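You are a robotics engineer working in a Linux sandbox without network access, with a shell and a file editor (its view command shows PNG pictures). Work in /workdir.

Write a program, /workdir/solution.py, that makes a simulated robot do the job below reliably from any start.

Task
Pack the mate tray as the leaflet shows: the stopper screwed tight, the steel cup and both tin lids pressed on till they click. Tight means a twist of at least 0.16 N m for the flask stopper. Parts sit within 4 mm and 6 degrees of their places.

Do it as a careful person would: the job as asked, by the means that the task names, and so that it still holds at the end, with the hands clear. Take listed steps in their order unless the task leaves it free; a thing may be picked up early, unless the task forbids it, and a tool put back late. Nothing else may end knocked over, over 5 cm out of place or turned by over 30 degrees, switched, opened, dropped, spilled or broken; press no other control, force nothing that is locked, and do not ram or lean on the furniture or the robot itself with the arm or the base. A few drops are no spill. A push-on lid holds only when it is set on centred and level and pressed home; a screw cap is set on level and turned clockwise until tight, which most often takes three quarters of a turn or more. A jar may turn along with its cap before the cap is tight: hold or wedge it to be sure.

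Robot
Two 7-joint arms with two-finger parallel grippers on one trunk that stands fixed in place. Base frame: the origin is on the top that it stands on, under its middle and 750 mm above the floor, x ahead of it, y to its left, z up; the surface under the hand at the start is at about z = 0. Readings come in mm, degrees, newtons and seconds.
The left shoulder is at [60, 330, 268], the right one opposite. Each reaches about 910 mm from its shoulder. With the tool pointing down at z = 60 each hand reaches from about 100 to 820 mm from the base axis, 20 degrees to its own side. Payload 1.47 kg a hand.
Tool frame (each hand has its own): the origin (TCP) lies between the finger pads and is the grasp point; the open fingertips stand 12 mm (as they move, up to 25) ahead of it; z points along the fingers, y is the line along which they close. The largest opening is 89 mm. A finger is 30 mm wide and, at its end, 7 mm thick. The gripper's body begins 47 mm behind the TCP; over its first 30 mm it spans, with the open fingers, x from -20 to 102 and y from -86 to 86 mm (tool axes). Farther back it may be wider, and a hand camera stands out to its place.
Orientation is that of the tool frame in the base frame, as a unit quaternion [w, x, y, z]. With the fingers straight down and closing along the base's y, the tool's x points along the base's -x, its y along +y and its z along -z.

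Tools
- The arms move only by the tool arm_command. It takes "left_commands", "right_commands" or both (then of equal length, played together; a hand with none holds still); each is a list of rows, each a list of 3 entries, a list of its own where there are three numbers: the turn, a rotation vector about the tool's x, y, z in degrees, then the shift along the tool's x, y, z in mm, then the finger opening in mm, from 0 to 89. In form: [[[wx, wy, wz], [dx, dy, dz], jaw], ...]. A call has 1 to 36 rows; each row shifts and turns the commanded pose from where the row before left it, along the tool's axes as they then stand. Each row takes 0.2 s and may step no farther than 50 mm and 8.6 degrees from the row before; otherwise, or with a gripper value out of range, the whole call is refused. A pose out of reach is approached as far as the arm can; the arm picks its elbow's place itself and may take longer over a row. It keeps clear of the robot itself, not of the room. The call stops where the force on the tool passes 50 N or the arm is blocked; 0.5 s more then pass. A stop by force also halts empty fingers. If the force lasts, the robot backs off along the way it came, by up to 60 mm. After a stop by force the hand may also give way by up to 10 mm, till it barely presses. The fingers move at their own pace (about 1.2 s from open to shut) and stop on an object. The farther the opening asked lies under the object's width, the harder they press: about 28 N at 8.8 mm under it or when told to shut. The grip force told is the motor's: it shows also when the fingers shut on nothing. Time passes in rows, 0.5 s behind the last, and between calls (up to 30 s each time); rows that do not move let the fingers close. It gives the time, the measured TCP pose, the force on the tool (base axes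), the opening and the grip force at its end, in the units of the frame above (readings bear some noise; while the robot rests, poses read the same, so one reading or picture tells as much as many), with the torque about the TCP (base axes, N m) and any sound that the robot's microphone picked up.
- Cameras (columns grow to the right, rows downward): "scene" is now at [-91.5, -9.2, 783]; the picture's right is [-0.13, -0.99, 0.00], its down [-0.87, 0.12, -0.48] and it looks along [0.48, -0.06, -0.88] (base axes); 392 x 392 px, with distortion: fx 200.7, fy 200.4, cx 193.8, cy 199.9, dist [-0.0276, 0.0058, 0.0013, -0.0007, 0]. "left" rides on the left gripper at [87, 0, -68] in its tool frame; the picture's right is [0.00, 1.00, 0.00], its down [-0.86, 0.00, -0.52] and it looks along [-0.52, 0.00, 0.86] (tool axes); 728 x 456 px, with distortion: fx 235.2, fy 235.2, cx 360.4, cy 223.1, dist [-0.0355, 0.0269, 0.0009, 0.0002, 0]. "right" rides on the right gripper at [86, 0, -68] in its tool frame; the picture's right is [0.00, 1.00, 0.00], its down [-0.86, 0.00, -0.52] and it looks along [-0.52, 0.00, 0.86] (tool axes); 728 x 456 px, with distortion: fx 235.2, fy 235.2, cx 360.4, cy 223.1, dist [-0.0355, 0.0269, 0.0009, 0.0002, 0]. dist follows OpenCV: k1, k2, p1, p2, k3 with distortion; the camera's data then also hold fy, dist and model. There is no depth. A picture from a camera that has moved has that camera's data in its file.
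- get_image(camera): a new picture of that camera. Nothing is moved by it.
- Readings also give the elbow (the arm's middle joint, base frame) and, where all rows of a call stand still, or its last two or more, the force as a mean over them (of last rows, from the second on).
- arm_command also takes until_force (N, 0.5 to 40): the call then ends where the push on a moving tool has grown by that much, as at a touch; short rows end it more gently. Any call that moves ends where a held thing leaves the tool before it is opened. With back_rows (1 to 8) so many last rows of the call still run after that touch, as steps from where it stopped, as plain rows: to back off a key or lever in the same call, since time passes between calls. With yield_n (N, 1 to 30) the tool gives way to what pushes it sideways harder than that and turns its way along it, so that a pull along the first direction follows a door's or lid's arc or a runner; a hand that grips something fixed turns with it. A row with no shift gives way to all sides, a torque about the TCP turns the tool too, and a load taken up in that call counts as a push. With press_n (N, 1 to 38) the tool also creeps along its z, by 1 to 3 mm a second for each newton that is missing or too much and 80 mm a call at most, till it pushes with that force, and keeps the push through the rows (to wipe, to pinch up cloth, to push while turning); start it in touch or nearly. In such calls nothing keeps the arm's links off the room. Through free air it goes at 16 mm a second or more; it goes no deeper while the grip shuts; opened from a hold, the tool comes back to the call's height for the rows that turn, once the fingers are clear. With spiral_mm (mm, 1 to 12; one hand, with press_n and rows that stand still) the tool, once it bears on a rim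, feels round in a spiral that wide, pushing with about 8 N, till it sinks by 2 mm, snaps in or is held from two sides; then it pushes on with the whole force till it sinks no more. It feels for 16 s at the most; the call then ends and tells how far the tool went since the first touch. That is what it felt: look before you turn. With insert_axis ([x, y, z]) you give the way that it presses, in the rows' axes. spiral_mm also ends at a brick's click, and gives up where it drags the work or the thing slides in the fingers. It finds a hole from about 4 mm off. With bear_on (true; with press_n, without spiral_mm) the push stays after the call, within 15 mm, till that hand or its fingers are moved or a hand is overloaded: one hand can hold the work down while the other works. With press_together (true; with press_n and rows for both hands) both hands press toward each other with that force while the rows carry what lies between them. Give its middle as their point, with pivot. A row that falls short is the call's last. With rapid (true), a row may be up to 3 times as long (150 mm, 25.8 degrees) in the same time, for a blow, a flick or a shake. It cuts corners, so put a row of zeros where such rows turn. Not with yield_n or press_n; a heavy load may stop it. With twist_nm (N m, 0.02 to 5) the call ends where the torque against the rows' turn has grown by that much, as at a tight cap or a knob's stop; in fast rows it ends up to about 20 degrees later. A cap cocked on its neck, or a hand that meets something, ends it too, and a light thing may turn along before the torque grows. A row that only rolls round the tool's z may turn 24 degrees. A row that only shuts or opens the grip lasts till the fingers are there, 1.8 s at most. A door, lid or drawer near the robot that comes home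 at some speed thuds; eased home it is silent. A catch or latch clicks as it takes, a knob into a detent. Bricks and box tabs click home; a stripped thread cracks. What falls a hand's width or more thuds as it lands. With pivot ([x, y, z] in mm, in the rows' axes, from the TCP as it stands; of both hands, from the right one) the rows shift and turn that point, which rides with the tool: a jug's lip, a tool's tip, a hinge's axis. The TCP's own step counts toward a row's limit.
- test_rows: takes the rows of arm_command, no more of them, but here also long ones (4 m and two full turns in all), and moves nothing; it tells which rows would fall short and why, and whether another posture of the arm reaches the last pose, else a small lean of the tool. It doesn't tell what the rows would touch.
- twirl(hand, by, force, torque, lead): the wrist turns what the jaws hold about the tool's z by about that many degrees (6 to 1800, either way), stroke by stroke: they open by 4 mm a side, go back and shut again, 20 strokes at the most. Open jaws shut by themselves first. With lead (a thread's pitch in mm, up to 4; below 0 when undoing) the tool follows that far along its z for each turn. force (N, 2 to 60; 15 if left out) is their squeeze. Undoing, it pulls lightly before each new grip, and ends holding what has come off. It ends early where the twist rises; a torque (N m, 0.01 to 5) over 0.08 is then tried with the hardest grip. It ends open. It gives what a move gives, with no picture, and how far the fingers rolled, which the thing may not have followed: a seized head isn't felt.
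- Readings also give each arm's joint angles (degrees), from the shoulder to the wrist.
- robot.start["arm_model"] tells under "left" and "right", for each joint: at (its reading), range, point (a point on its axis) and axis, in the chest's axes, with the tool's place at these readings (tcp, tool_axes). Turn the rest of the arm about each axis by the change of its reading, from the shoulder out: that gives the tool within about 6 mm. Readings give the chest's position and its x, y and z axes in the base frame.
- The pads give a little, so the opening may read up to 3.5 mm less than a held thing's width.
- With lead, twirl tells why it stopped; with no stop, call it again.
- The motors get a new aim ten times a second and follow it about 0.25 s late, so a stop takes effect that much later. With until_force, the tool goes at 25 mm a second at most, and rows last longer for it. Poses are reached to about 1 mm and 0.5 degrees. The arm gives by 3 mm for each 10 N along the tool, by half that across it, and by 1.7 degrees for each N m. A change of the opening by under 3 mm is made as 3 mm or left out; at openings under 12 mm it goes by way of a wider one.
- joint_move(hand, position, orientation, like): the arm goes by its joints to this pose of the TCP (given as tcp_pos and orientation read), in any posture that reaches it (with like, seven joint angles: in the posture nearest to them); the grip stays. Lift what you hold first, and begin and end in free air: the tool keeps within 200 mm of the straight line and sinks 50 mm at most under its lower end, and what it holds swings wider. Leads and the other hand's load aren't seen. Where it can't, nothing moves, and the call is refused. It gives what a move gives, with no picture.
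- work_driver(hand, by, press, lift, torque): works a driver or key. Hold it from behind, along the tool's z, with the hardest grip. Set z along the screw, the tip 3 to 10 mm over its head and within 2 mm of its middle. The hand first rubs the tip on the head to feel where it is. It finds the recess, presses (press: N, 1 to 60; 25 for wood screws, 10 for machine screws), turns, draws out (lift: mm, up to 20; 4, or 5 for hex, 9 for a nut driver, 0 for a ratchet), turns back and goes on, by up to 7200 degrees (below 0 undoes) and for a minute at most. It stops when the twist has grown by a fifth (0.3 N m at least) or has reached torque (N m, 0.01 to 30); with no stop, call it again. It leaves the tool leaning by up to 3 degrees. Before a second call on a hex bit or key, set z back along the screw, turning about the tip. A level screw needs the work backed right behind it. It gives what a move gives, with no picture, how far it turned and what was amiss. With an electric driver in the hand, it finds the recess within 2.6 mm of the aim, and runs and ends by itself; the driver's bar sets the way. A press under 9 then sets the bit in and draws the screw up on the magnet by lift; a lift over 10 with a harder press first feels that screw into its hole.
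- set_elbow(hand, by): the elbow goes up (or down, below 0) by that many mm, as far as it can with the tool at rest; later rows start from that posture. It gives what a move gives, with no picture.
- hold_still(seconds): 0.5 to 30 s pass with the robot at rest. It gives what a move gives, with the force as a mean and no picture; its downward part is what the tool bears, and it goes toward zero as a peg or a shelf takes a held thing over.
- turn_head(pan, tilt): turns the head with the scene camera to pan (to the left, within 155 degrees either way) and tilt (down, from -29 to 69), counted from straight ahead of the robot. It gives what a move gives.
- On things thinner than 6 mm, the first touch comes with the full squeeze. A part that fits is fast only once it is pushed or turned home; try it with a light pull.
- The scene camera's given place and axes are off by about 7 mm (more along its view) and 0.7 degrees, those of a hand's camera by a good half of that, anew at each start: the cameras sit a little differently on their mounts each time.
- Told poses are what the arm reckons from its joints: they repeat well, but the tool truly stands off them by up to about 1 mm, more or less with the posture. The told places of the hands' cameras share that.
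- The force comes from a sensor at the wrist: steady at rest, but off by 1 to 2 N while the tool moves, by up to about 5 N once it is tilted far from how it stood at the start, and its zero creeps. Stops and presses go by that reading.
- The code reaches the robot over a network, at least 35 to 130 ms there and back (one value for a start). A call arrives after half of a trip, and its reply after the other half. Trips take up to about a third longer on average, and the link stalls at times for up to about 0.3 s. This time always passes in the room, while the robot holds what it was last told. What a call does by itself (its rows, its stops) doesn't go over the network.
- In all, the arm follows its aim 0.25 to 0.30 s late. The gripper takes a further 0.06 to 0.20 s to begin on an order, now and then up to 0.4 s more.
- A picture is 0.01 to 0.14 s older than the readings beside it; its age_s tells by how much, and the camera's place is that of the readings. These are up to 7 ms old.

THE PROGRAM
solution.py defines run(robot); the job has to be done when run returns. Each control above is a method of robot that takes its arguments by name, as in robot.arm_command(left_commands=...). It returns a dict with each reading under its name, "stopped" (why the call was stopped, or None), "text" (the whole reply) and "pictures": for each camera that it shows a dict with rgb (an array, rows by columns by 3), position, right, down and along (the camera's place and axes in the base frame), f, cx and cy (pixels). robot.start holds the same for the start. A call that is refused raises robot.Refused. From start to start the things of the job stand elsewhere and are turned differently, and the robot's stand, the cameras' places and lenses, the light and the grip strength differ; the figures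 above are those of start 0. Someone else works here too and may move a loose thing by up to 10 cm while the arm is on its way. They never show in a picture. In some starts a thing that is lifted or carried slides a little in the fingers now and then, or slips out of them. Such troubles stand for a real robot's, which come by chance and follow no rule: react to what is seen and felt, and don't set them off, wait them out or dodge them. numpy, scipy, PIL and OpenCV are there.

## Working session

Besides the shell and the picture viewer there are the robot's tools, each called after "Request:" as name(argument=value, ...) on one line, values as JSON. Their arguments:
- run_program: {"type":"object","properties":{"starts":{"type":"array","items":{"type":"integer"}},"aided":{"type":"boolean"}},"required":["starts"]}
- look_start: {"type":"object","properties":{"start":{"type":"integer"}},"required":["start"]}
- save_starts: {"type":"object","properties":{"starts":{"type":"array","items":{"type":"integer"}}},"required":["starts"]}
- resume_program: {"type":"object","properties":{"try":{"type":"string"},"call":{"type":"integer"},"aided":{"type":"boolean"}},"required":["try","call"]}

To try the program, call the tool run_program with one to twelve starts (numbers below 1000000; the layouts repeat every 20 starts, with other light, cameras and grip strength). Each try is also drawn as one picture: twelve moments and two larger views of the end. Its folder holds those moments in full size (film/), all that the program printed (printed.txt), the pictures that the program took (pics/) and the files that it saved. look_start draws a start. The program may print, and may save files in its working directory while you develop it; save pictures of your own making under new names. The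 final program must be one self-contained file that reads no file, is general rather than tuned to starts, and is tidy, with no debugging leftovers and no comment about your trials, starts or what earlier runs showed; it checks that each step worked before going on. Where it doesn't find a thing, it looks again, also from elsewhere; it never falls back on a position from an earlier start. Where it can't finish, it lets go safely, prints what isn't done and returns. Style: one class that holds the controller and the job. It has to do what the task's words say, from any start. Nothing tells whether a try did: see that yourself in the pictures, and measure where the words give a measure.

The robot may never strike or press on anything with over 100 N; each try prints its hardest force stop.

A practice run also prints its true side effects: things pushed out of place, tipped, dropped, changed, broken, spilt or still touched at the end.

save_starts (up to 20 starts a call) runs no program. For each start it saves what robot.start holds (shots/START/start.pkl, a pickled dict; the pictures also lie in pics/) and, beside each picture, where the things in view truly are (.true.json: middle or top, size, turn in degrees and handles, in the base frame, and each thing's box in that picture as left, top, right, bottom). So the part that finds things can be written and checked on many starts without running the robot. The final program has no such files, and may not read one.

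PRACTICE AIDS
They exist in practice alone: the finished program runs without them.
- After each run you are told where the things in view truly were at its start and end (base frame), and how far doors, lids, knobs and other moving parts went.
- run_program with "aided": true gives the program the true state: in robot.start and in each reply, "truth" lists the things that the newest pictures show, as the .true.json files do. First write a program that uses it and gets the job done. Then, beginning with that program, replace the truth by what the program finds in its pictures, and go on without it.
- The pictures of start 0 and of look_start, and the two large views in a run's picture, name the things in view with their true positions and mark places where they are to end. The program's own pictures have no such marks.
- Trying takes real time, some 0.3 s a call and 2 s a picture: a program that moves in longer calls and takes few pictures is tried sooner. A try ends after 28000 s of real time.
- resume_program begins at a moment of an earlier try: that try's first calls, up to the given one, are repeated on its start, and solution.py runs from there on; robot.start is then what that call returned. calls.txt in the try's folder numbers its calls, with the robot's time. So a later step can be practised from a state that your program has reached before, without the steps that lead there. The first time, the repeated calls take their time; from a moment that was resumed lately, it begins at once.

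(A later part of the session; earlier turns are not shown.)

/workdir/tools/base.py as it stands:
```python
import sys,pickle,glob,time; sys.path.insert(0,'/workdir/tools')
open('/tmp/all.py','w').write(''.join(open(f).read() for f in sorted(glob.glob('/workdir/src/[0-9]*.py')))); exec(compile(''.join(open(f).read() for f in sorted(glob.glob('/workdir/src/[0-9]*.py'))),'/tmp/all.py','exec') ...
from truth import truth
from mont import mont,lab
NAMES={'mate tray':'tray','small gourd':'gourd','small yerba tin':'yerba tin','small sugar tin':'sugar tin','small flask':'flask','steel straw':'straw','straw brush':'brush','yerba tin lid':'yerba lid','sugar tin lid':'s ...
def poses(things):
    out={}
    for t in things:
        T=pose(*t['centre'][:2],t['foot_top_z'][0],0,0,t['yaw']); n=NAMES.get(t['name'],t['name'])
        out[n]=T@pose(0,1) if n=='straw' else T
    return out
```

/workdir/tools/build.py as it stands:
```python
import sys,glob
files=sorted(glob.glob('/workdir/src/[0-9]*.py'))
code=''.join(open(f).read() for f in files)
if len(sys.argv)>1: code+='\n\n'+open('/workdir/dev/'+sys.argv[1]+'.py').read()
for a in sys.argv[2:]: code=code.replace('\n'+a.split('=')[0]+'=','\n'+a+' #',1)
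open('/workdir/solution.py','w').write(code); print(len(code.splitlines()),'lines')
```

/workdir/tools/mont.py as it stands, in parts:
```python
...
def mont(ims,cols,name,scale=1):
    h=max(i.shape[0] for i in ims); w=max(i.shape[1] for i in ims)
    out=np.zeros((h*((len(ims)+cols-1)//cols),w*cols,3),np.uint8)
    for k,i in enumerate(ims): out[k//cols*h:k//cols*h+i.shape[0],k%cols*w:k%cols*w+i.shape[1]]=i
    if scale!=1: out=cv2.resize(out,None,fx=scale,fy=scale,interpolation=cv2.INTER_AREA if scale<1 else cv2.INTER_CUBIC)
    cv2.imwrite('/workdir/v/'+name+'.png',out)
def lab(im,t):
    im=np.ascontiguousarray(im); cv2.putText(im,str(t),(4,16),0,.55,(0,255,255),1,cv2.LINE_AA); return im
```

View /workdir/runs/028_start61/film.png

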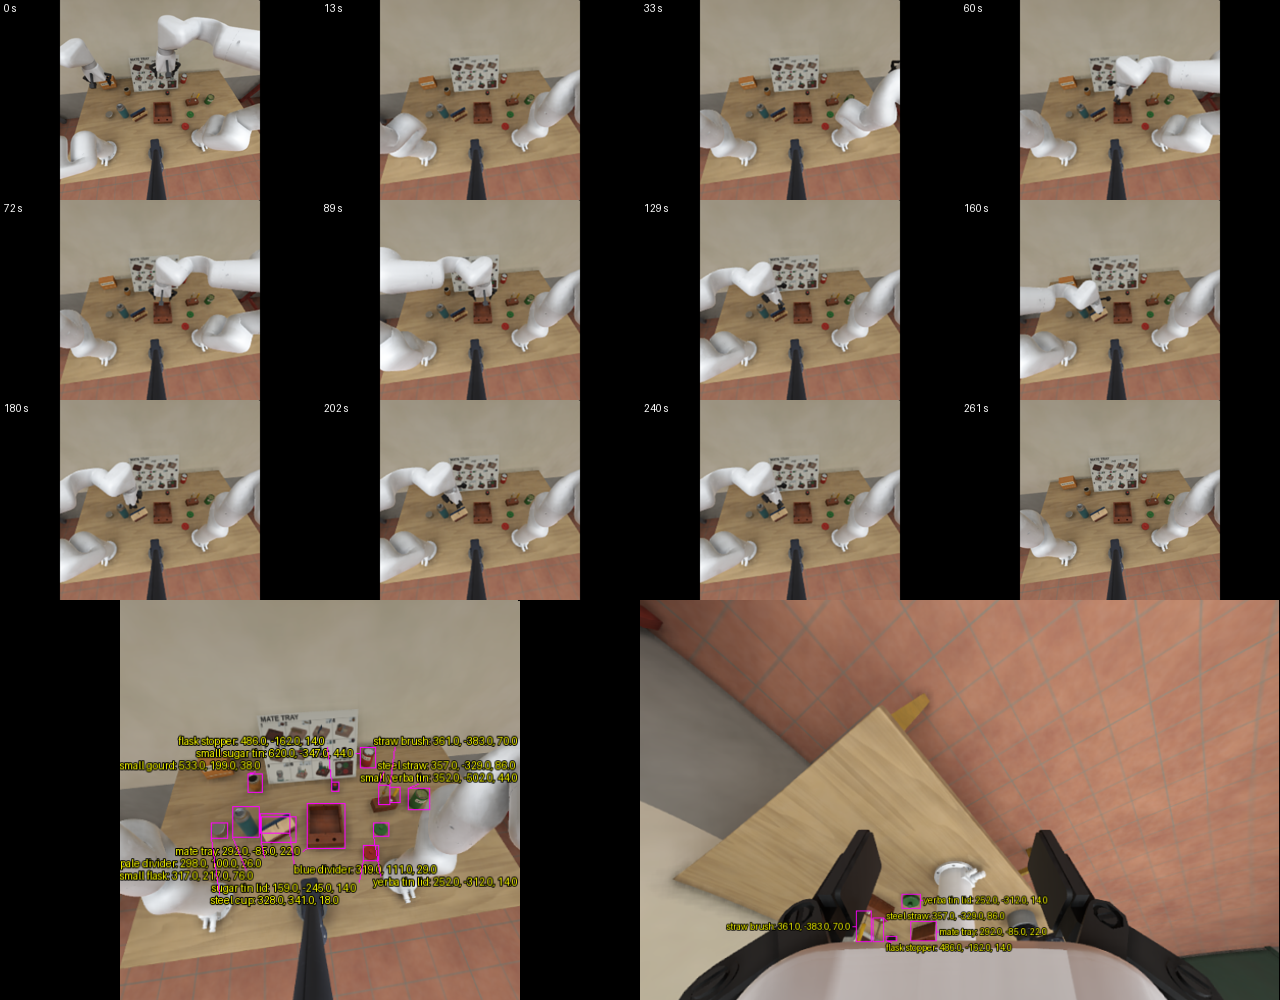

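```bash
cd /workdir && ls runs/028_start61 runs/028_start61/pics | head -70; cat runs/028_start61/calls.txt | sed -n 55,140p | cut -c1-150; cat tools/show.py tools/mont.py
```

```text
runs/028_start61:
calls.txt
film
film.png
pics
printed.txt
solution.py

runs/028_start61/pics:
000_left.json
000_left.png
000_right.json
000_right.png
000_scene.json
000_scene.png
011_left.json
011_left.png
014_left.json
014_left.png
018_left.json
018_left.png
021_left.json
021_left.png
029_right.json
029_right.png
032_right.json
032_right.png
036_right.json
036_right.png
039_right.json
039_right.png
043_right.json
043_right.png
047_right.json
047_right.png
051_right.json
051_right.png
059_left.json
059_left.png
063_left.json
063_left.png
067_left.json
067_left.png
071_left.json
071_left.png
074_left.json
074_left.png
078_left.json
078_left.png
081_left.json
081_left.png
085_left.json
085_left.png
089_left.json
089_left.png
099_left.json
099_left.png
103_left.json
103_left.png
106_left.json
106_left.png
112_left.json
112_left.png
116_left.json
116_left.png
119_left.json
119_left.png
125_left.json
125_left.png
128_left.json
55 128.8 s joint_move
56 129.9 s hold_still
57 130.0 s get_image
58 133.2 s joint_move
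59 134.3 s hold_still
60 134.3 s get_image
61 139.9 s joint_move
62 141.0 s hold_still
63 141.1 s get_image
64 144.7 s joint_move
65 145.8 s hold_still
66 145.9 s get_image
67 150.9 s arm_command
68 152.0 s hold_still
69 152.1 s get_image
70 152.9 s joint_move
71 156.0 s arm_command
72 157.0 s hold_still
73 157.1 s get_image
74 158.6 s arm_command
75 160.2 s arm_command
76 160.9 s joint_move
77 161.8 s arm_command
78 163.2 s arm_command
79 164.6 s arm_command
80 165.7 s joint_move
81 166.8 s hold_still
82 166.9 s get_image
83 170.1 s joint_move
84 171.2 s hold_still
85 171.3 s get_image
86 176.8 s joint_move
87 177.9 s hold_still
88 177.9 s get_image
89 179.9 s joint_move
90 180.9 s arm_command
91 184.0 s joint_move
92 185.1 s hold_still
93 185.2 s get_image
94 188.4 s joint_move
95 189.5 s hold_still
96 189.5 s get_image
97 195.1 s joint_move
98 196.2 s hold_still
99 196.2 s get_image
100 197.5 s joint_move
101 198.5 s arm_command
102 201.6 s joint_move
103 202.7 s hold_still
104 202.8 s get_image
105 206.0 s joint_move
106 207.1 s hold_still
107 207.2 s get_image
108 212.7 s joint_move
109 213.8 s hold_still
110 213.8 s get_image
111 216.6 s joint_move
112 217.8 s arm_command
113 220.9 s joint_move
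114 222.0 s hold_still
115 222.1 s get_image
116 225.3 s joint_move
117 226.4 s hold_still
118 226.5 s get_image
119 232.0 s joint_move
120 233.1 s hold_still
121 233.1 s get_image
122 235.2 s joint_move
123 236.4 s arm_command
124 239.5 s joint_move
125 240.6 s hold_still
126 240.7 s get_image
127 243.9 s joint_move
128 245.0 s hold_still
129 245.1 s get_image
130 250.6 s joint_move
131 251.7 s hold_still
132 251.7 s get_image
133 253.7 s joint_move
134 254.9 s arm_command
135 257.4 s joint_move
136 260.5 s joint_move
exec(open('/workdir/tools/base.py').read())
def load(run):
    f=open(f'/workdir/runs/{run}/looks.pkl','rb'); out=[]
    while True:
        try: o=pickle.load(f)
        except Exception: return out
        out+=o if isinstance(o,list) else [o]
def view(L):
    p=dict(L['pic']); p['rgb']=cv2.imdecode(p['png'],1)
    v=view_of(p,L['hand'],[(gripper_shape(round(L['opening'])).solids[:-1],L['tool'])]); v.camera=v.told@L['mounts'][L['hand']]; v.rgb=p['rgb']; return v
def state(L):
    m=MateTrayPacker.__new__(MateTrayPacker); m.places=dict(L['places']); m.held=L['held'] and Record(**L['held']); m.now=L['now']; m.mounts=L['mounts']; m.packed=L['packed']; m.seats=dict(L.get('seats',{})); m.tables=L.get('tables'); m.calibrated=True; m.failures=[]; m.efforts={}; st=pickle.load(open('/workdir/shots/0/start.pkl','rb')); m.arms={h:arm_of(st,h) for h in OTHER}; return m
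def draw(v,places,names,k=3,crop=None):
    im=cv2.resize(v.rgb[...,::-1].copy(),None,fx=k,fy=k,interpolation=cv2.INTER_CUBIC); U=[]
    for i,n in enumerate(names):
        E=edges_seen(v,n,places); uv=project(v.lens,v.camera,E[:,:3])*k+(k-1)/2; U.append(uv)
        for u,w in uv: cv2.circle(im,(int(u*16),int(w*16)),12,[(0,255,255),(255,0,255),(0,255,0)][i%3],-1,cv2.LINE_AA,4)
    if crop: x0,y0,x1,y1=crop; im=im[y0*k:y1*k,x0*k:x1*k]
    return im
import cv2,numpy as np
def mont(ims,cols,name,scale=1):
    h=max(i.shape[0] for i in ims); w=max(i.shape[1] for i in ims)
    out=np.zeros((h*((len(ims)+cols-1)//cols),w*cols,3),np.uint8)
    for k,i in enumerate(ims): out[k//cols*h:k//cols*h+i.shape[0],k%cols*w:k%cols*w+i.shape[1]]=i
    if scale!=1: out=cv2.resize(out,None,fx=scale,fy=scale,interpolation=cv2.INTER_AREA if scale<1 else cv2.INTER_CUBIC)
    cv2.imwrite('/workdir/v/'+name+'.png',out)
def lab(im,t):
    im=np.ascontiguousarray(im); cv2.putText(im,str(t),(4,16),0,.55,(0,255,255),1,cv2.LINE_AA); return im
```

```bash
cd /workdir && python - <<'E'
exec(open('tools/mont.py').read())
ims=[lab(cv2.imread(f'runs/028_start61/pics/{n}_left.png')[0:330,150:580],n) for n in ('081','085','089','099')]
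mont(ims,2,'a',1.5)
E
ls runs/028_start61/pics | tail -22; cat runs/028_start61/pics/085_left.json
```

```text
116_left.json
116_left.png
119_left.json
119_left.png
125_left.json
125_left.png
128_left.json
128_left.png
132_left.json
132_left.png
137_left.json
137_left.png
141_left.json
141_left.png
144_left.json
144_left.png
150_left.json
150_left.png
153_left.json
153_left.png
156_left.json
156_left.png
{"position": [317.7, 16.2, 187.1], "right": [-0.8996, -0.4368, 0.0], "down": [-0.3741, 0.7706, 0.5159], "along": [-0.2253, 0.4641, -0.8566], "f": 235.2, "cx": 360.4, "cy": 223.1, "fy": 235.2, "dist": [-0.0355, 0.0269, 0.0009, 0.0002, 0], "model": "radial", "age_s": 0.033}
```

View /workdir/v/a.png

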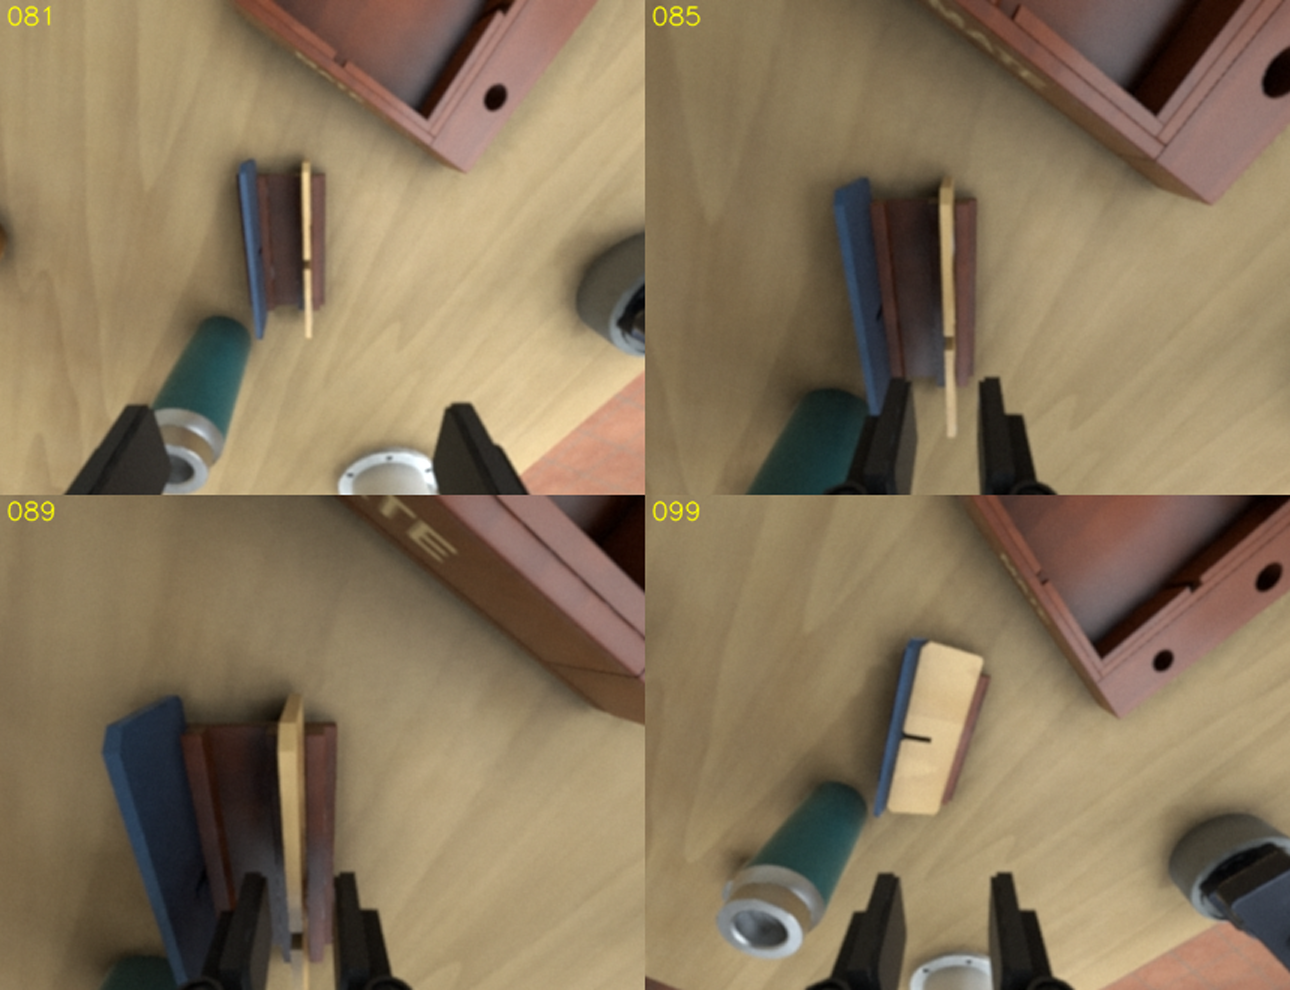

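```bash
cd /workdir && for r in runs/*/; do f=$r/log.txt; [ -f $f ] || continue; if grep -q "left the tool" $f; then echo "## $r"; grep -E "^==|left the tool" $f | grep -B1 "left the tool" | cut -c1-210; fi; done; ls runs | tr '\n' ' '
```

```text
## runs/020_start21/
== blue divider 170.6
   #180 275.6 joint l   [461.8, 579.3, 296.8] F [-0.1, 0.2, 0.0] Tz -0.01 o 0.0 stopped (left hand): the held thing left the tool {'heard': 'thud, thud'} [-30, -1, -2, 107, 0, 74, -17]
RuntimeError: the left arm was stopped: stopped (left hand): the held thing left the tool; the commanded pose is now the measured one
## runs/020_start24/
== blue divider 129.3
   #92 152.6 arm_c l 4  [403.0, 293.4, 243.7] F [0.2, 0.0, -0.3] Tz -0.02 o 0.0 stopped in row 4 (left hand): the held thing left the tool  
TROUBLE blue divider the left hand fell short: stopped in row 4 (left hand): the held thing left the tool; the commanded pose is now the measured one
## runs/020_start26/
== pale divider 79.2
   #127 197.8 joint r   [52.6, -729.9, 322.8] F [-14.4, 0.1, 0.1] Tz -0.02 o 0.0 stopped (right hand): the held thing left the tool {'heard': 'thud'} [-87, -15, -4, 117, 0, 78, -15]
RuntimeError: the right arm was stopped: stopped (right hand): the held thing left the tool; the commanded pose is now the measured one
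## runs/022_start33/
== yerba tin 494.7
   #311 524.7 arm_c r 5  [480.7, -225.4, 140.2] F [0.5, 0.2, -0.1] Tz 0.03 o 40.3 stopped in row 5 (right hand): the held thing left the tool  
TROUBLE yerba tin the right hand fell short: stopped in row 5 (right hand): the held thing left the tool; the commanded pose is now the measured one
002_start1 003_start0 004_start0 005_start9 006_start0 007_start6 007_start9 008_start0 009_start0 010_start0 011_start0 012_start0 013_start0 014_start0 015_start0 016_start0 017_start0 018_start0 019_start0 020_start20 020_start21 020_start22 020_start23 020_start24 020_start25 020_start26 020_start27 020_start28 020_start29 020_start30 020_start31 021_start28 022_start32 022_start33 022_start34 022_start35 022_start36 022_start37 022_start38 022_start39 022_start41 022_start42 022_start43 022_start46 023_start38 024_start38 025_start0 026_start60 026_start61 026_start62 026_start63 026_start64 026_start65 026_start66 026_start67 026_start68 026_start69 026_start70 026_start71 027_start60 028_start61 col.pkl mount0.pkl set.pkl 
```

```bash
cd /workdir && python tools/build.py aided
```

```text
1774 lines
```

Request:
run_program(starts=[62,63,64,65,66,67,68,69,70,71,72,73], aided=true)

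```text
start 62: the program ran to its end; ended at 1246 s after 708 calls; force stops 0; side effects: none; picture: runs/029_start62/film.png
truly, at the start (base frame, mm): mate tray middle [348.0, -82.0, 22.0], turned -91.0 degrees; pale divider middle [343.0, 210.0, 29.0], turned -97.0 degrees; blue divider middle [383.0, 205.0, 29.0], turned -97.0 degrees; small gourd middle [486.0, 78.0, 38.0], turned -116.0 degrees; small yerba tin middle [465.0, -233.0, 44.0], turned 1.0 degrees; small sugar tin middle [184.0, -148.0, 44.0], turned -102.0 degrees; small flask middle [383.0, 81.0, 76.0], turned -75.0 degrees; steel straw middle [354.0, -282.0, 86.0], turned -73.0 degrees; straw brush middle [371.0, -333.0, 70.0], turned -73.0 degrees; yerba tin lid middle [223.0, -289.0, 14.0], turned 174.0 degrees; sugar tin lid middle [483.0, -468.0, 14.0], turned 80.0 degrees; flask stopper middle [202.0, -7.0, 14.0], turned -60.0 degrees; steel cup middle [337.0, 334.0, 18.0], turned -112.0 degrees; divider stand middle [363.0, 207.0, 9.0], turned -97.0 degrees; drilled block middle [363.0, -307.0, 20.0], turned -73.0 degrees; leaflet middle [638.0, -86.0, 133.0], turned -90.0 degrees
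truly, at the end (base frame, mm): mate tray middle [349.0, -82.0, 22.0], turned -92.0 degrees; pale divider middle [349.0, -66.0, 31.0], turned -92.0 degrees; blue divider middle [350.0, -67.0, 31.0], turned 178.0 degrees; small gourd middle [318.0, -33.0, 46.0], turned -162.0 degrees; small yerba tin middle [380.0, -99.0, 52.0], turned -92.0 degrees; small sugar tin middle [317.0, -97.0, 52.0], turned -90.0 degrees; small flask middle [382.0, -34.0, 84.0], turned -1.0 degrees; steel straw middle [314.0, -154.0, 88.0], turned -93.0 degrees; straw brush middle [379.0, -157.0, 72.0], turned -92.0 degrees; yerba tin lid middle [380.0, -99.0, 100.0], turned -38.0 degrees; sugar tin lid middle [317.0, -97.0, 100.0], turned 139.0 degrees; steel cup middle [382.0, -34.0, 163.0], turned -113.0 degrees
yerba tin : the yerba tin isn't where it was expected
yerba tin : the yerba tin doesn't go into the tray
yerba tin : the yerba tin isn't where it was expected
The tray is packed.

start 63: the program ran to its end; ended at 912 s after 513 calls; force stops 0; side effects: none; picture: runs/029_start63/film.png
truly, at the start (base frame, mm): mate tray middle [274.0, -240.0, 22.0], turned 168.0 degrees; pale divider middle [238.0, 29.0, 29.0], turned -67.0 degrees; blue divider middle [275.0, 45.0, 29.0], turned -67.0 degrees; small gourd middle [139.0, 60.0, 38.0], turned 138.0 degrees; small yerba tin middle [470.0, -164.0, 44.0], turned 28.0 degrees; small sugar tin middle [165.0, -412.0, 44.0], turned 13.0 degrees; small flask middle [391.0, 152.0, 76.0], turned -127.0 degrees; steel straw middle [418.0, -447.0, 86.0], turned -77.0 degrees; straw brush middle [431.0, -499.0, 70.0], turned -77.0 degrees; yerba tin lid middle [353.0, -86.0, 14.0], turned 96.0 degrees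; sugar tin lid middle [466.0, -268.0, 14.0], turned -117.0 degrees; flask stopper middle [443.0, -51.0, 14.0], turned 0.0 degrees; steel cup middle [310.0, 254.0, 18.0], turned 153.0 degrees; divider stand middle [257.0, 37.0, 9.0], turned -67.0 degrees; leaflet middle [639.0, -150.0, 133.0], turned -90.0 degrees; drilled block middle [425.0, -473.0, 20.0], turned -77.0 degrees
truly, at the end (base frame, mm): mate tray middle [275.0, -239.0, 22.0], turned 168.0 degrees; pale divider middle [290.0, -242.0, 31.0], turned 168.0 degrees; blue divider middle [290.0, -242.0, 31.0], turned -102.0 degrees; small gourd middle [327.0, -217.0, 46.0], turned 142.0 degrees; small yerba tin middle [253.0, -268.0, 52.0], turned -11.0 degrees; small sugar tin middle [265.0, -204.0, 52.0], turned 170.0 degrees; small flask middle [314.0, -281.0, 84.0], turned -103.0 degrees; steel straw middle [209.0, -192.0, 88.0], turned 169.0 degrees; straw brush middle [196.0, -256.0, 72.0], turned -120.0 degrees; yerba tin lid middle [253.0, -268.0, 100.0], turned 70.0 degrees; sugar tin lid middle [265.0, -204.0, 100.0], turned -107.0 degrees; flask stopper middle [314.0, -281.0, 161.0], turned -173.0 degrees; steel cup middle [314.0, -281.0, 163.0], turned 155.0 degrees
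The tray is packed.

start 64: the program ran to its end; ended at 326 s after 173 calls; force stops 0; side effects: none; picture: runs/029_start64/film.png
truly, at the start (base frame, mm): mate tray middle [331.0, 52.0, 22.0], turned -94.0 degrees; pale divider middle [359.0, 298.0, 29.0], turned -65.0 degrees; blue divider middle [395.0, 314.0, 29.0], turned -65.0 degrees; small gourd middle [484.0, 207.0, 38.0], turned 12.0 degrees; small yerba tin middle [246.0, -125.0, 44.0], turned -77.0 degrees; small sugar tin middle [488.0, 51.0, 44.0], turned -58.0 degrees; small flask middle [177.0, 274.0, 76.0], turned -79.0 degrees; steel straw middle [418.0, -97.0, 86.0], turned -53.0 degrees; straw brush middle [451.0, -139.0, 70.0], turned -53.0 degrees; yerba tin lid middle [149.0, -23.0, 14.0], turned 104.0 degrees; sugar tin lid middle [162.0, -139.0, 14.0], turned -100.0 degrees; flask stopper middle [259.0, 286.0, 14.0], turned -170.0 degrees; steel cup middle [180.0, 144.0, 18.0], turned 52.0 degrees; leaflet middle [639.0, 50.0, 133.0], turned -90.0 degrees; divider stand middle [377.0, 306.0, 9.0], turned -65.0 degrees; cracker box middle [655.0, 530.0, 53.0], turned -83.0 degrees
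truly, at the end (base frame, mm): mate tray middle [331.0, 52.0, 22.0], turned -94.0 degrees; pale divider middle [333.0, 69.0, 31.0], turned -94.0 degrees; blue divider middle [392.0, 321.0, 29.0], turned -65.0 degrees; small gourd middle [484.0, 207.0, 38.0], turned 12.0 degrees; small yerba tin middle [246.0, -125.0, 44.0], turned -77.0 degrees; small sugar tin middle [488.0, 51.0, 44.0], turned -58.0 degrees; small flask middle [177.0, 274.0, 76.0], turned -79.0 degrees; steel straw middle [418.0, -97.0, 86.0], turned -53.0 degrees; straw brush middle [451.0, -139.0, 70.0], turned -53.0 degrees; yerba tin lid middle [149.0, -23.0, 14.0], turned 104.0 degrees; sugar tin lid middle [162.0, -139.0, 14.0], turned -100.0 degrees; flask stopper middle [259.0, 286.0, 14.0], turned -170.0 degrees; steel cup middle [180.0, 144.0, 18.0], turned 52.0 degrees
blue divider : the left hand fell short: stopped in row 5 (left hand): the held thing left the tool; the 
blue divider : neither hand can fetch the blue divider
blue divider : neither hand can fetch the blue divider
blue divider : neither hand can fetch the blue divider
blue divider : neither hand can fetch the blue divider
blue divider : neither hand can fetch the blue divider
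Not packed: blue divider, gourd, sugar tin, yerba tin, sugar lid, yerba lid, flask, stopper, cup, brush, straw.

start 65: the program ran to its end; ended at 922 s after 523 calls; force stops 0; side effects: none; picture: runs/029_start65/film.png
truly, at the start (base frame, mm): mate tray middle [286.0, -5.0, 22.0], turned -83.0 degrees; pale divider middle [120.0, 212.0, 29.0], turned -105.0 degrees; blue divider middle [159.0, 202.0, 29.0], turned -105.0 degrees; small gourd middle [304.0, 353.0, 38.0], turned 44.0 degrees; small yerba tin middle [437.0, 12.0, 44.0], turned -117.0 degrees; small sugar tin middle [279.0, -379.0, 44.0], turned -166.0 degrees; small flask middle [318.0, 214.0, 76.0], turned -76.0 degrees; steel straw middle [420.0, -184.0, 86.0], turned -113.0 degrees; straw brush middle [400.0, -234.0, 70.0], turned -113.0 degrees; yerba tin lid middle [146.0, -214.0, 14.0], turned -141.0 degrees; sugar tin lid middle [259.0, -201.0, 14.0], turned 108.0 degrees; flask stopper middle [410.0, 285.0, 14.0], turned 103.0 degrees; steel cup middle [418.0, 187.0, 18.0], turned 40.0 degrees; leaflet middle [589.0, 0.0, 133.0], turned -90.0 degrees; drilled block middle [410.0, -209.0, 20.0], turned -113.0 degrees; divider stand middle [139.0, 207.0, 9.0], turned -105.0 degrees
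truly, at the end (base frame, mm): mate tray middle [285.0, -6.0, 22.0], turned -83.0 degrees; pale divider middle [282.0, 10.0, 31.0], turned 97.0 degrees; blue divider middle [282.0, 10.0, 31.0], turned -173.0 degrees; small gourd middle [246.0, 37.0, 46.0], turned 127.0 degrees; small yerba tin middle [319.0, -18.0, 52.0], turned -83.0 degrees; small sugar tin middle [255.0, -26.0, 52.0], turned -84.0 degrees; small flask middle [310.0, 47.0, 84.0], turned -24.0 degrees; steel straw middle [262.0, -83.0, 88.0], turned -82.0 degrees; straw brush middle [326.0, -75.0, 72.0], turned -98.0 degrees; yerba tin lid middle [319.0, -18.0, 100.0], turned 122.0 degrees; sugar tin lid middle [255.0, -26.0, 100.0], turned 100.0 degrees; steel cup middle [310.0, 47.0, 163.0], turned 33.0 degrees
The tray is packed.

start 66: the program ran to its end; ended at 980 s after 554 calls; force stops 0; side effects: none; picture: runs/029_start66/film.png
truly, at the start (base frame, mm): mate tray middle [317.0, -234.0, 22.0], turned -96.0 degrees; pale divider middle [88.0, 35.0, 29.0], turned -103.0 degrees; blue divider middle [128.0, 26.0, 29.0], turned -103.0 degrees; small gourd middle [388.0, 159.0, 38.0], turned 50.0 degrees; small yerba tin middle [461.0, -503.0, 44.0], turned -93.0 degrees; small sugar tin middle [261.0, -388.0, 44.0], turned 90.0 degrees; small flask middle [260.0, -83.0, 76.0], turned -150.0 degrees; steel straw middle [405.0, -376.0, 86.0], turned -72.0 degrees; straw brush middle [423.0, -428.0, 70.0], turned -72.0 degrees; yerba tin lid middle [323.0, -556.0, 14.0], turned 146.0 degrees; sugar tin lid middle [210.0, -486.0, 14.0], turned -172.0 degrees; flask stopper middle [162.0, -182.0, 14.0], turned -128.0 degrees; steel cup middle [350.0, 33.0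, 18.0], turned 58.0 degrees; leaflet middle [583.0, -137.0, 133.0], turned -91.0 degrees; drilled block middle [414.0, -402.0, 20.0], turned -72.0 degrees; divider stand middle [108.0, 31.0, 9.0], turned -103.0 degrees
truly, at the end (base frame, mm): mate tray middle [318.0, -235.0, 22.0], turned -97.0 degrees; pale divider middle [320.0, -219.0, 31.0], turned -97.0 degrees; blue divider middle [319.0, -219.0, 31.0], turned 174.0 degrees; small gourd middle [292.0, -183.0, 46.0], turned 47.0 degrees; small yerba tin middle [348.0, -255.0, 52.0], turned -97.0 degrees; small sugar tin middle [285.0, -248.0, 52.0], turned 83.0 degrees; small flask middle [355.0, -190.0, 84.0], turned -48.0 degrees; steel straw middle [276.0, -304.0, 88.0], turned -97.0 degrees; straw brush middle [341.0, -311.0, 72.0], turned -97.0 degrees; yerba tin lid middle [348.0, -255.0, 100.0], turned 140.0 degrees; sugar tin lid middle [285.0, -248.0, 100.0], turned -89.0 degrees; flask stopper middle [355.0, -190.0, 161.0], turned 19.0 degrees; steel cup middle [355.0, -190.0, 163.0], turned 52.0 degrees
gourd : the gourd isn't where it was expected
The tray is packed.

start 67: the program ran to its end; ended at 1079 s after 563 calls; force stops 0; side effects: none; picture: runs/029_start67/film.png
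truly, at the start (base frame, mm): mate tray middle [246.0, -171.0, 22.0], turned 29.0 degrees; pale divider middle [290.0, 51.0, 29.0], turned -83.0 degrees; blue divider middle [330.0, 56.0, 29.0], turned -83.0 degrees; small gourd middle [310.0, 210.0, 38.0], turned -136.0 degrees; small yerba tin middle [373.0, -550.0, 44.0], turned -89.0 degrees; small sugar tin middle [359.0, -464.0, 44.0], turned 151.0 degrees; small flask middle [534.0, 158.0, 76.0], turned -94.0 degrees; steel straw middle [497.0, -385.0, 86.0], turned -93.0 degrees; straw brush middle [495.0, -439.0, 70.0], turned -93.0 degrees; yerba tin lid middle [211.0, -356.0, 14.0], turned 119.0 degrees; sugar tin lid middle [118.0, -465.0, 14.0], turned -145.0 degrees; flask stopper middle [459.0, -104.0, 14.0], turned 124.0 degrees; steel cup middle [422.0, -306.0, 18.0], turned -174.0 degrees; leaflet middle [643.0, -153.0, 133.0], turned -92.0 degrees; divider stand middle [310.0, 54.0, 9.0], turned -83.0 degrees
truly, at the end (base frame, mm): mate tray middle [246.0, -172.0, 22.0], turned 29.0 degrees; pale divider middle [232.0, -179.0, 31.0], turned -151.0 degrees; blue divider middle [232.0, -180.0, 31.0], turned -61.0 degrees; small gourd middle [220.0, -223.0, 46.0], turned -138.0 degrees; small yerba tin middle [244.0, -135.0, 52.0], turned 21.0 degrees; small sugar tin middle [277.0, -191.0, 52.0], turned -149.0 degrees; small flask middle [188.0, -167.0, 84.0], turned -121.0 degrees; steel straw middle [326.0, -165.0, 88.0], turned 29.0 degrees; straw brush middle [295.0, -108.0, 72.0], turned 14.0 degrees; yerba tin lid middle [244.0, -135.0, 100.0], turned -142.0 degrees; sugar tin lid middle [277.0, -191.0, 100.0], turned -37.0 degrees; steel cup middle [188.0, -167.0, 163.0], turned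 -144.0 degrees
The tray is packed.

start 68: the program ran to its end; ended at 1050 s after 589 calls; force stops 0; side effects: none; picture: runs/029_start68/film.png
truly, at the start (base frame, mm): mate tray middle [412.0, 177.0, 22.0], turned -96.0 degrees; pale divider middle [209.0, 252.0, 29.0], turned -79.0 degrees; blue divider middle [249.0, 260.0, 29.0], turned -79.0 degrees; small gourd middle [427.0, 481.0, 38.0], turned -130.0 degrees; small yerba tin middle [255.0, 78.0, 44.0], turned 3.0 degrees; small sugar tin middle [356.0, -293.0, 44.0], turned 51.0 degrees; small flask middle [478.0, 8.0, 76.0], turned -18.0 degrees; steel straw middle [456.0, -132.0, 86.0], turned -101.0 degrees; straw brush middle [448.0, -185.0, 70.0], turned -101.0 degrees; yerba tin lid middle [309.0, -84.0, 14.0], turned -97.0 degrees; sugar tin lid middle [281.0, -168.0, 14.0], turned -70.0 degrees; flask stopper middle [170.0, -24.0, 14.0], turned -30.0 degrees; steel cup middle [345.0, 332.0, 18.0], turned -123.0 degrees; leaflet middle [639.0, 50.0, 133.0], turned -90.0 degrees; drilled block middle [452.0, -159.0, 20.0], turned -101.0 degrees; cracker box middle [655.0, 530.0, 53.0], turned -83.0 degrees
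truly, at the end (base frame, mm): mate tray middle [413.0, 177.0, 22.0], turned -96.0 degrees; pale divider middle [414.0, 193.0, 31.0], turned 84.0 degrees; blue divider middle [414.0, 193.0, 31.0], turned -6.0 degrees; small gourd middle [386.0, 228.0, 46.0], turned -136.0 degrees; small yerba tin middle [443.0, 157.0, 52.0], turned 85.0 degrees; small sugar tin middle [379.0, 165.0, 52.0], turned 94.0 degrees; small flask middle [448.0, 222.0, 84.0], turned 49.0 degrees; steel straw middle [372.0, 107.0, 88.0], turned -97.0 degrees; straw brush middle [437.0, 100.0, 72.0], turned -96.0 degrees; yerba tin lid middle [443.0, 157.0, 100.0], turned -104.0 degrees; sugar tin lid middle [379.0, 165.0, 100.0], turned -77.0 degrees; steel cup middle [448.0, 222.0, 163.0], turned 157.0 degrees
sugar tin : the right hand fell short: stopped in row 5 (right hand): the held thing left the tool; th
flask : the left hand fell short: stopped in row 5 (left hand): the held thing left the tool; the 
cup : the cup isn't where it was expected
The tray is packed.

start 69: the program ran to its end; ended at 1060 s after 605 calls; force stops 0; side effects: none; picture: runs/029_start69/film.png
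truly, at the start (base frame, mm): mate tray middle [271.0, -276.0, 22.0], turned 2.0 degrees; pale divider middle [75.0, -115.0, 29.0], turned -124.0 degrees; blue divider middle [108.0, -137.0, 29.0], turned -124.0 degrees; small gourd middle [289.0, 1.0, 38.0], turned -48.0 degrees; small yerba tin middle [420.0, -322.0, 44.0], turned 21.0 degrees; small sugar tin middle [245.0, -478.0, 44.0], turned -14.0 degrees; small flask middle [331.0, -129.0, 76.0], turned 129.0 degrees; steel straw middle [371.0, -449.0, 86.0], turned -121.0 degrees; straw brush middle [345.0, -496.0, 70.0], turned -121.0 degrees; yerba tin lid middle [54.0, -648.0, 14.0], turned 116.0 degrees; sugar tin lid middle [14.0, -445.0, 14.0], turned -70.0 degrees; flask stopper middle [412.0, -237.0, 14.0], turned 126.0 degrees; steel cup middle [487.0, -2.0, 18.0], turned 82.0 degrees; drilled block middle [358.0, -473.0, 20.0], turned -121.0 degrees; leaflet middle [588.0, -276.0, 133.0], turned -91.0 degrees; cracker box middle [605.0, 180.0, 53.0], turned -83.0 degrees
truly, at the end (base frame, mm): mate tray middle [271.0, -277.0, 22.0], turned 2.0 degrees; pale divider middle [255.0, -277.0, 31.0], turned 2.0 degrees; blue divider middle [255.0, -277.0, 31.0], turned -88.0 degrees; small gourd middle [223.0, -311.0, 46.0], turned -158.0 degrees; small yerba tin middle [286.0, -244.0, 52.0], turned 2.0 degrees; small sugar tin middle [288.0, -308.0, 52.0], turned 4.0 degrees; small flask middle [221.0, -245.0, 84.0], turned 101.0 degrees; steel straw middle [344.0, -307.0, 88.0], turned 1.0 degrees; straw brush middle [343.0, -242.0, 72.0], turned -14.0 degrees; yerba tin lid middle [286.0, -244.0, 100.0], turned 148.0 degrees; sugar tin lid middle [288.0, -308.0, 100.0], turned 38.0 degrees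; steel cup middle [221.0, -245.0, 163.0], turned -5.0 degrees
gourd : the gourd isn't where it was expected
The tray is packed.

start 70: the program ran to its end; ended at 1550 s after 931 calls; force stops 0; side effects: none; picture: runs/029_start70/film.png
truly, at the start (base frame, mm): mate tray middle [339.0, -163.0, 22.0], turned -92.0 degrees; pale divider middle [223.0, 90.0, 29.0], turned -96.0 degrees; blue divider middle [262.0, 86.0, 29.0], turned -96.0 degrees; small gourd middle [238.0, 214.0, 38.0], turned -73.0 degrees; small yerba tin middle [475.0, -283.0, 44.0], turned 30.0 degrees; small sugar tin middle [179.0, -139.0, 44.0], turned -140.0 degrees; small flask middle [354.0, 99.0, 76.0], turned 94.0 degrees; steel straw middle [324.0, -329.0, 86.0], turned -83.0 degrees; straw brush middle [331.0, -383.0, 70.0], turned -83.0 degrees; yerba tin lid middle [78.0, -107.0, 14.0], turned -40.0 degrees; sugar tin lid middle [149.0, -395.0, 14.0], turned -10.0 degrees; flask stopper middle [489.0, -180.0, 14.0], turned 101.0 degrees; steel cup middle [418.0, -22.0, 18.0], turned 14.0 degrees; drilled block middle [328.0, -356.0, 20.0], turned -83.0 degrees; divider stand middle [243.0, 88.0, 9.0], turned -96.0 degrees; cracker box middle [655.0, 330.0, 53.0], turned -83.0 degrees
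truly, at the end (base frame, mm): mate tray middle [340.0, -160.0, 22.0], turned -92.0 degrees; pale divider middle [341.0, -145.0, 31.0], turned -92.0 degrees; blue divider middle [341.0, -145.0, 31.0], turned -2.0 degrees; small gourd middle [310.0, -110.0, 46.0], turned -75.0 degrees; small yerba tin middle [372.0, -179.0, 52.0], turned 85.0 degrees; small sugar tin middle [307.0, -175.0, 52.0], turned -91.0 degrees; small flask middle [373.0, -114.0, 84.0], turned 154.0 degrees; steel straw middle [467.0, -273.0, 7.0], turned -103.0 degrees; straw brush middle [304.0, -230.0, 72.0], turned -72.0 degrees; yerba tin lid middle [372.0, -179.0, 100.0], turned -44.0 degrees; sugar tin lid middle [307.0, -175.0, 100.0], turned 90.0 degrees; steel cup middle [373.0, -114.0, 163.0], turned 28.0 degrees
blue divider : the blue divider doesn't go into the tray
blue divider : the left hand fell short: stopped in row 5 (left hand): the held thing left the tool; the 
straw : the straw doesn't go into the tray
straw : the right arm was stopped: stopped (right hand): the held thing left the tool; the command
straw : the straw isn't where it was expected
straw : neither hand can fetch the straw
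straw : neither hand can fetch the straw
straw : neither hand can fetch the straw
Not packed: straw.

start 71: the program ran to its end; ended at 920 s after 510 calls; force stops 0; side effects: none; picture: runs/029_start71/film.png
truly, at the start (base frame, mm): mate tray middle [235.0, -101.0, 22.0], turned 90.0 degrees; pale divider middle [241.0, 124.0, 29.0], turned -103.0 degrees; blue divider middle [281.0, 115.0, 29.0], turned -103.0 degrees; small gourd middle [297.0, 279.0, 38.0], turned 17.0 degrees; small yerba tin middle [307.0, -449.0, 44.0], turned -96.0 degrees; small sugar tin middle [156.0, -276.0, 44.0], turned -21.0 degrees; small flask middle [394.0, 197.0, 76.0], turned 166.0 degrees; steel straw middle [373.0, -282.0, 86.0], turned -110.0 degrees; straw brush middle [356.0, -334.0, 70.0], turned -110.0 degrees; yerba tin lid middle [107.0, -7.0, 14.0], turned -72.0 degrees; sugar tin lid middle [509.0, -423.0, 14.0], turned 8.0 degrees; flask stopper middle [211.0, 260.0, 14.0], turned -126.0 degrees; steel cup middle [361.0, 48.0, 18.0], turned -149.0 degrees; cracker box middle [605.0, 380.0, 53.0], turned -83.0 degrees; leaflet middle [568.0, -131.0, 133.0], turned -84.0 degrees; drilled block middle [365.0, -308.0, 20.0], turned -110.0 degrees
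truly, at the end (base frame, mm): mate tray middle [235.0, -101.0, 22.0], turned 91.0 degrees; pale divider middle [235.0, -117.0, 31.0], turned -89.0 degrees; blue divider middle [235.0, -117.0, 31.0], turned -180.0 degrees; small gourd middle [268.0, -149.0, 46.0], turned 18.0 degrees; small yerba tin middle [202.0, -85.0, 52.0], turned 90.0 degrees; small sugar tin middle [267.0, -85.0, 52.0], turned -92.0 degrees; small flask middle [205.0, -148.0, 84.0], turned -169.0 degrees; steel straw middle [267.0, -28.0, 88.0], turned 90.0 degrees; straw brush middle [202.0, -28.0, 72.0], turned 91.0 degrees; yerba tin lid middle [202.0, -85.0, 100.0], turned -119.0 degrees; sugar tin lid middle [267.0, -85.0, 100.0], turned -5.0 degrees; steel cup middle [205.0, -148.0, 163.0], turned -149.0 degrees
The tray is packed.

start 72: the program ran to its end; ended at 1026 s after 561 calls; force stops 0; side effects: none; picture: runs/029_start72/film.png
truly, at the start (base frame, mm): mate tray middle [367.0, 24.0, 22.0], turned 10.0 degrees; pale divider middle [293.0, 195.0, 29.0], turned -53.0 degrees; blue divider middle [325.0, 219.0, 29.0], turned -53.0 degrees; small gourd middle [466.0, 234.0, 38.0], turned -40.0 degrees; small yerba tin middle [426.0, -274.0, 44.0], turned -173.0 degrees; small sugar tin middle [320.0, -134.0, 44.0], turned 83.0 degrees; small flask middle [210.0, 366.0, 76.0], turned -91.0 degrees; steel straw middle [453.0, -143.0, 86.0], turned -78.0 degrees; straw brush middle [466.0, -196.0, 70.0], turned -78.0 degrees; yerba tin lid middle [177.0, -167.0, 14.0], turned 149.0 degrees; sugar tin lid middle [281.0, -237.0, 14.0], turned -37.0 degrees; flask stopper middle [218.0, 80.0, 14.0], turned -153.0 degrees; steel cup middle [581.0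, 297.0, 18.0], turned -118.0 degrees; leaflet middle [638.0, 10.0, 133.0], turned -88.0 degrees; drilled block middle [460.0, -169.0, 20.0], turned -78.0 degrees; divider stand middle [309.0, 207.0, 9.0], turned -53.0 degrees
truly, at the end (base frame, mm): mate tray middle [367.0, 24.0, 22.0], turned 10.0 degrees; pale divider middle [352.0, 21.0, 31.0], turned -170.0 degrees; blue divider middle [352.0, 21.0, 31.0], turned -80.0 degrees; small gourd middle [325.0, -16.0, 46.0], turned -76.0 degrees; small sugar tin middle [389.0, -5.0, 52.0], turned 10.0 degrees; small flask middle [315.0, 48.0, 84.0], turned 74.0 degrees; steel straw middle [444.0, 3.0, 88.0], turned 10.0 degrees; straw brush middle [434.0, 67.0, 72.0], turned -5.0 degrees; sugar tin lid middle [389.0, -5.0, 100.0], turned -41.0 degrees; steel cup middle [315.0, 48.0, 163.0], turned -18.0 degrees
yerba lid : the yerba lid can't be put in as it is held
The tray is packed.

start 73: the program ran to its end; ended at 992 s after 549 calls; force stops 0; side effects: none; picture: runs/029_start73/film.png
truly, at the start (base frame, mm): mate tray middle [338.0, -82.0, 22.0], turned -87.0 degrees; pale divider middle [246.0, 132.0, 29.0], turned -91.0 degrees; blue divider middle [286.0, 131.0, 29.0], turned -91.0 degrees; small gourd middle [374.0, 288.0, 38.0], turned 12.0 degrees; small yerba tin middle [480.0, -223.0, 44.0], turned 32.0 degrees; small sugar tin middle [507.0, -481.0, 44.0], turned 35.0 degrees; small flask middle [131.0, -121.0, 76.0], turned 143.0 degrees; steel straw middle [471.0, -304.0, 86.0], turned -92.0 degrees; straw brush middle [470.0, -358.0, 70.0], turned -92.0 degrees; yerba tin lid middle [392.0, -224.0, 14.0], turned -89.0 degrees; sugar tin lid middle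 [335.0, -385.0, 14.0], turned -76.0 degrees; flask stopper middle [237.0, -225.0, 14.0], turned 23.0 degrees; steel cup middle [541.0, 254.0, 18.0], turned -88.0 degrees; drilled block middle [471.0, -331.0, 20.0], turned -92.0 degrees; divider stand middle [266.0, 131.0, 9.0], turned -91.0 degrees; leaflet middle [649.0, -75.0, 133.0], turned -90.0 degrees
truly, at the end (base frame, mm): mate tray middle [338.0, -82.0, 22.0], turned -87.0 degrees; pale divider middle [337.0, -65.0, 31.0], turned -87.0 degrees; blue divider middle [337.0, -66.0, 31.0], turned -177.0 degrees; small gourd middle [303.0, -35.0, 46.0], turned -52.0 degrees; small yerba tin middle [371.0, -96.0, 52.0], turned 94.0 degrees; small sugar tin middle [307.0, -100.0, 52.0], turned 92.0 degrees; small flask middle [366.0, -31.0, 84.0], turned -146.0 degrees; steel straw middle [308.0, -156.0, 88.0], turned -85.0 degrees; straw brush middle [373.0, -153.0, 72.0], turned -87.0 degrees; yerba tin lid middle [371.0, -96.0, 100.0], turned -34.0 degrees; sugar tin lid middle [307.0, -100.0, 100.0], turned -16.0 degrees; steel cup middle [366.0, -31.0, 163.0], turned -128.0 degrees
gourd : the gourd isn't where it was expected
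cup : the left hand fell short: stopped in row 5 (left hand): the held thing left the tool; the 
The tray is packed.
```

```bash
cd /workdir; for s in 62 63 64 65 66 67 68 69 70 71 72 73; do echo "## $s"; grep -E "SLIDE|SHIFT|TROUBLE|^END" runs/029_start$s/log.txt | cut -c1-170 | head -24; done
```

```text
## 62
  SHIFT yerba tin [465.0, -233.0, 44.0] 1.0 -> [465.0, -296.0, 44.0] 1.0 tilt 0
TROUBLE yerba tin the yerba tin isn't where it was expected
TROUBLE yerba tin the yerba tin doesn't go into the tray
TROUBLE yerba tin the yerba tin isn't where it was expected
END packed 12 cpu 117 MB 305
## 63
  SLIDE brush [0.9 1.1 3.2] tilt 0 call 471
END packed 12 cpu 101 MB 305
## 64
TROUBLE blue divider the left hand fell short: stopped in row 5 (left hand): the held thing left the tool; the commanded pose is now the measured one
TROUBLE blue divider neither hand can fetch the blue divider
TROUBLE blue divider neither hand can fetch the blue divider
TROUBLE blue divider neither hand can fetch the blue divider
TROUBLE blue divider neither hand can fetch the blue divider
TROUBLE blue divider neither hand can fetch the blue divider
END packed 1 cpu 58 MB 310
## 65
END packed 12 cpu 110 MB 310
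## 66
  SHIFT gourd [388.0, 159.0, 38.0] 50.0 -> [351.0, 234.0, 38.0] 53.0 tilt 0
TROUBLE gourd the gourd isn't where it was expected
END packed 12 cpu 111 MB 301
## 67
  SHIFT sugar lid [274.0, -190.0, 105.0] -39.0 -> [277.0, -191.0, 101.0] -37.0 tilt 0
END packed 12 cpu 112 MB 303
## 68
  SHIFT blue divider [249.0, 260.0, 29.0] -79.0 -> [245.0, 259.0, 29.0] -80.0 tilt 6
  SHIFT blue divider [245.0, 259.0, 29.0] -80.0 -> [241.0, 258.0, 29.0] -80.0 tilt 0
  SHIFT stand [227.0, 255.0, 9.0] -80.0 -> [221.0, 254.0, 9.0] -80.0 tilt 0
TROUBLE sugar tin the right hand fell short: stopped in row 5 (right hand): the held thing left the tool; the commanded pose is now the measured one
TROUBLE flask the left hand fell short: stopped in row 5 (left hand): the held thing left the tool; the commanded pose is now the measured one
  SHIFT stopper [452.0, 222.0, 167.0] -29.0 -> [447.0, 222.0, 166.0] -29.0 tilt 0
  SHIFT cup [345.0, 332.0, 18.0] -123.0 -> [403.0, 322.0, 18.0] -123.0 tilt 0
TROUBLE cup the cup isn't where it was expected
END packed 12 cpu 134 MB 304
## 69
  SHIFT gourd [289.0, 1.0, 38.0] -48.0 -> [342.0, -48.0, 38.0] -57.0 tilt 0
TROUBLE gourd the gourd isn't where it was expected
END packed 12 cpu 120 MB 302
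## 70
TROUBLE blue divider the blue divider doesn't go into the tray
TROUBLE blue divider the left hand fell short: stopped in row 5 (left hand): the held thing left the tool; the commanded pose is now the measured one
  SLIDE blue divider [-0.4 -3.1 -0.1] tilt 3 call 241
  SLIDE straw [ 3.   1.1 -1.1] tilt 5 call 684
  SLIDE straw [ 2.5 -0.2 -0.3] tilt 7 call 707
  SLIDE straw [ 2.9 -0.1 -1.2] tilt 7 call 738
TROUBLE straw the straw doesn't go into the tray
  SLIDE straw [164.1 -81.2 236.4] tilt 90 call 786
TROUBLE straw the right arm was stopped: stopped (right hand): the held thing left the tool; the commanded pose is now the measured one
  SHIFT brush [368.0, -235.0, 72.0] -104.0 -> [368.0, -236.0, 133.0] -104.0 tilt 1
  SLIDE straw [ -2.4   1.6 125.3] tilt 90 call 841
  SHIFT brush [368.0, -236.0, 133.0] -104.0 -> [367.0, -236.0, 259.0] -104.0 tilt 1
  SLIDE straw [ 92.5 -26.2  -2.2] tilt 90 call 842
  SHIFT brush [367.0, -236.0, 259.0] -104.0 -> [303.0, -228.0, 259.0] -72.0 tilt 1
  SLIDE straw [  -7.1   -0.3 -139.2] tilt 90 call 845
  SHIFT brush [303.0, -228.0, 259.0] -72.0 -> [303.0, -229.0, 113.0] -72.0 tilt 2
  SLIDE straw [ 0.1  1.2 -4.7] tilt 90 call 848
  SHIFT brush [303.0, -229.0, 113.0] -72.0 -> [303.0, -229.0, 107.0] -72.0 tilt 2
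  SLIDE straw [-0.4 -0.4 -3.5] tilt 90 call 850
  SLIDE straw [ 0.4 -0.   3. ] tilt 90 call 851
  SLIDE straw [-0.6  0.7  8.5] tilt 90 call 853
  SHIFT brush [303.0, -228.0, 107.0] -72.0 -> [303.0, -229.0, 115.0] -72.0 tilt 3
  SLIDE straw [ 0.5 -1.3 -9.1] tilt 90 call 856
  SHIFT brush [303.0, -229.0, 114.0] -72.0 -> [303.0, -229.0, 107.0] -72.0 tilt 2
## 71
END packed 12 cpu 97 MB 305
## 72
TROUBLE yerba lid the yerba lid can't be put in as it is held
  SHIFT yerba lid [181.0, -48.0, 20.0] -16.0 -> [180.0, -50.0, 14.0] -14.0 tilt 0
END packed 12 cpu 112 MB 313
## 73
  SHIFT gourd [374.0, 288.0, 38.0] 12.0 -> [427.0, 276.0, 38.0] 7.0 tilt 0
  SHIFT gourd [427.0, 276.0, 38.0] 7.0 -> [448.0, 271.0, 38.0] 6.0 tilt 0
TROUBLE gourd the gourd isn't where it was expected
  SLIDE sugar lid [ 0.1 -0.5  2.8] tilt 0 call 254
  SLIDE stopper [0.6 0.4 2.7] tilt 0 call 377
TROUBLE cup the left hand fell short: stopped in row 5 (left hand): the held thing left the tool; the commanded pose is now the measured one
END packed 12 cpu 93 MB 309
```

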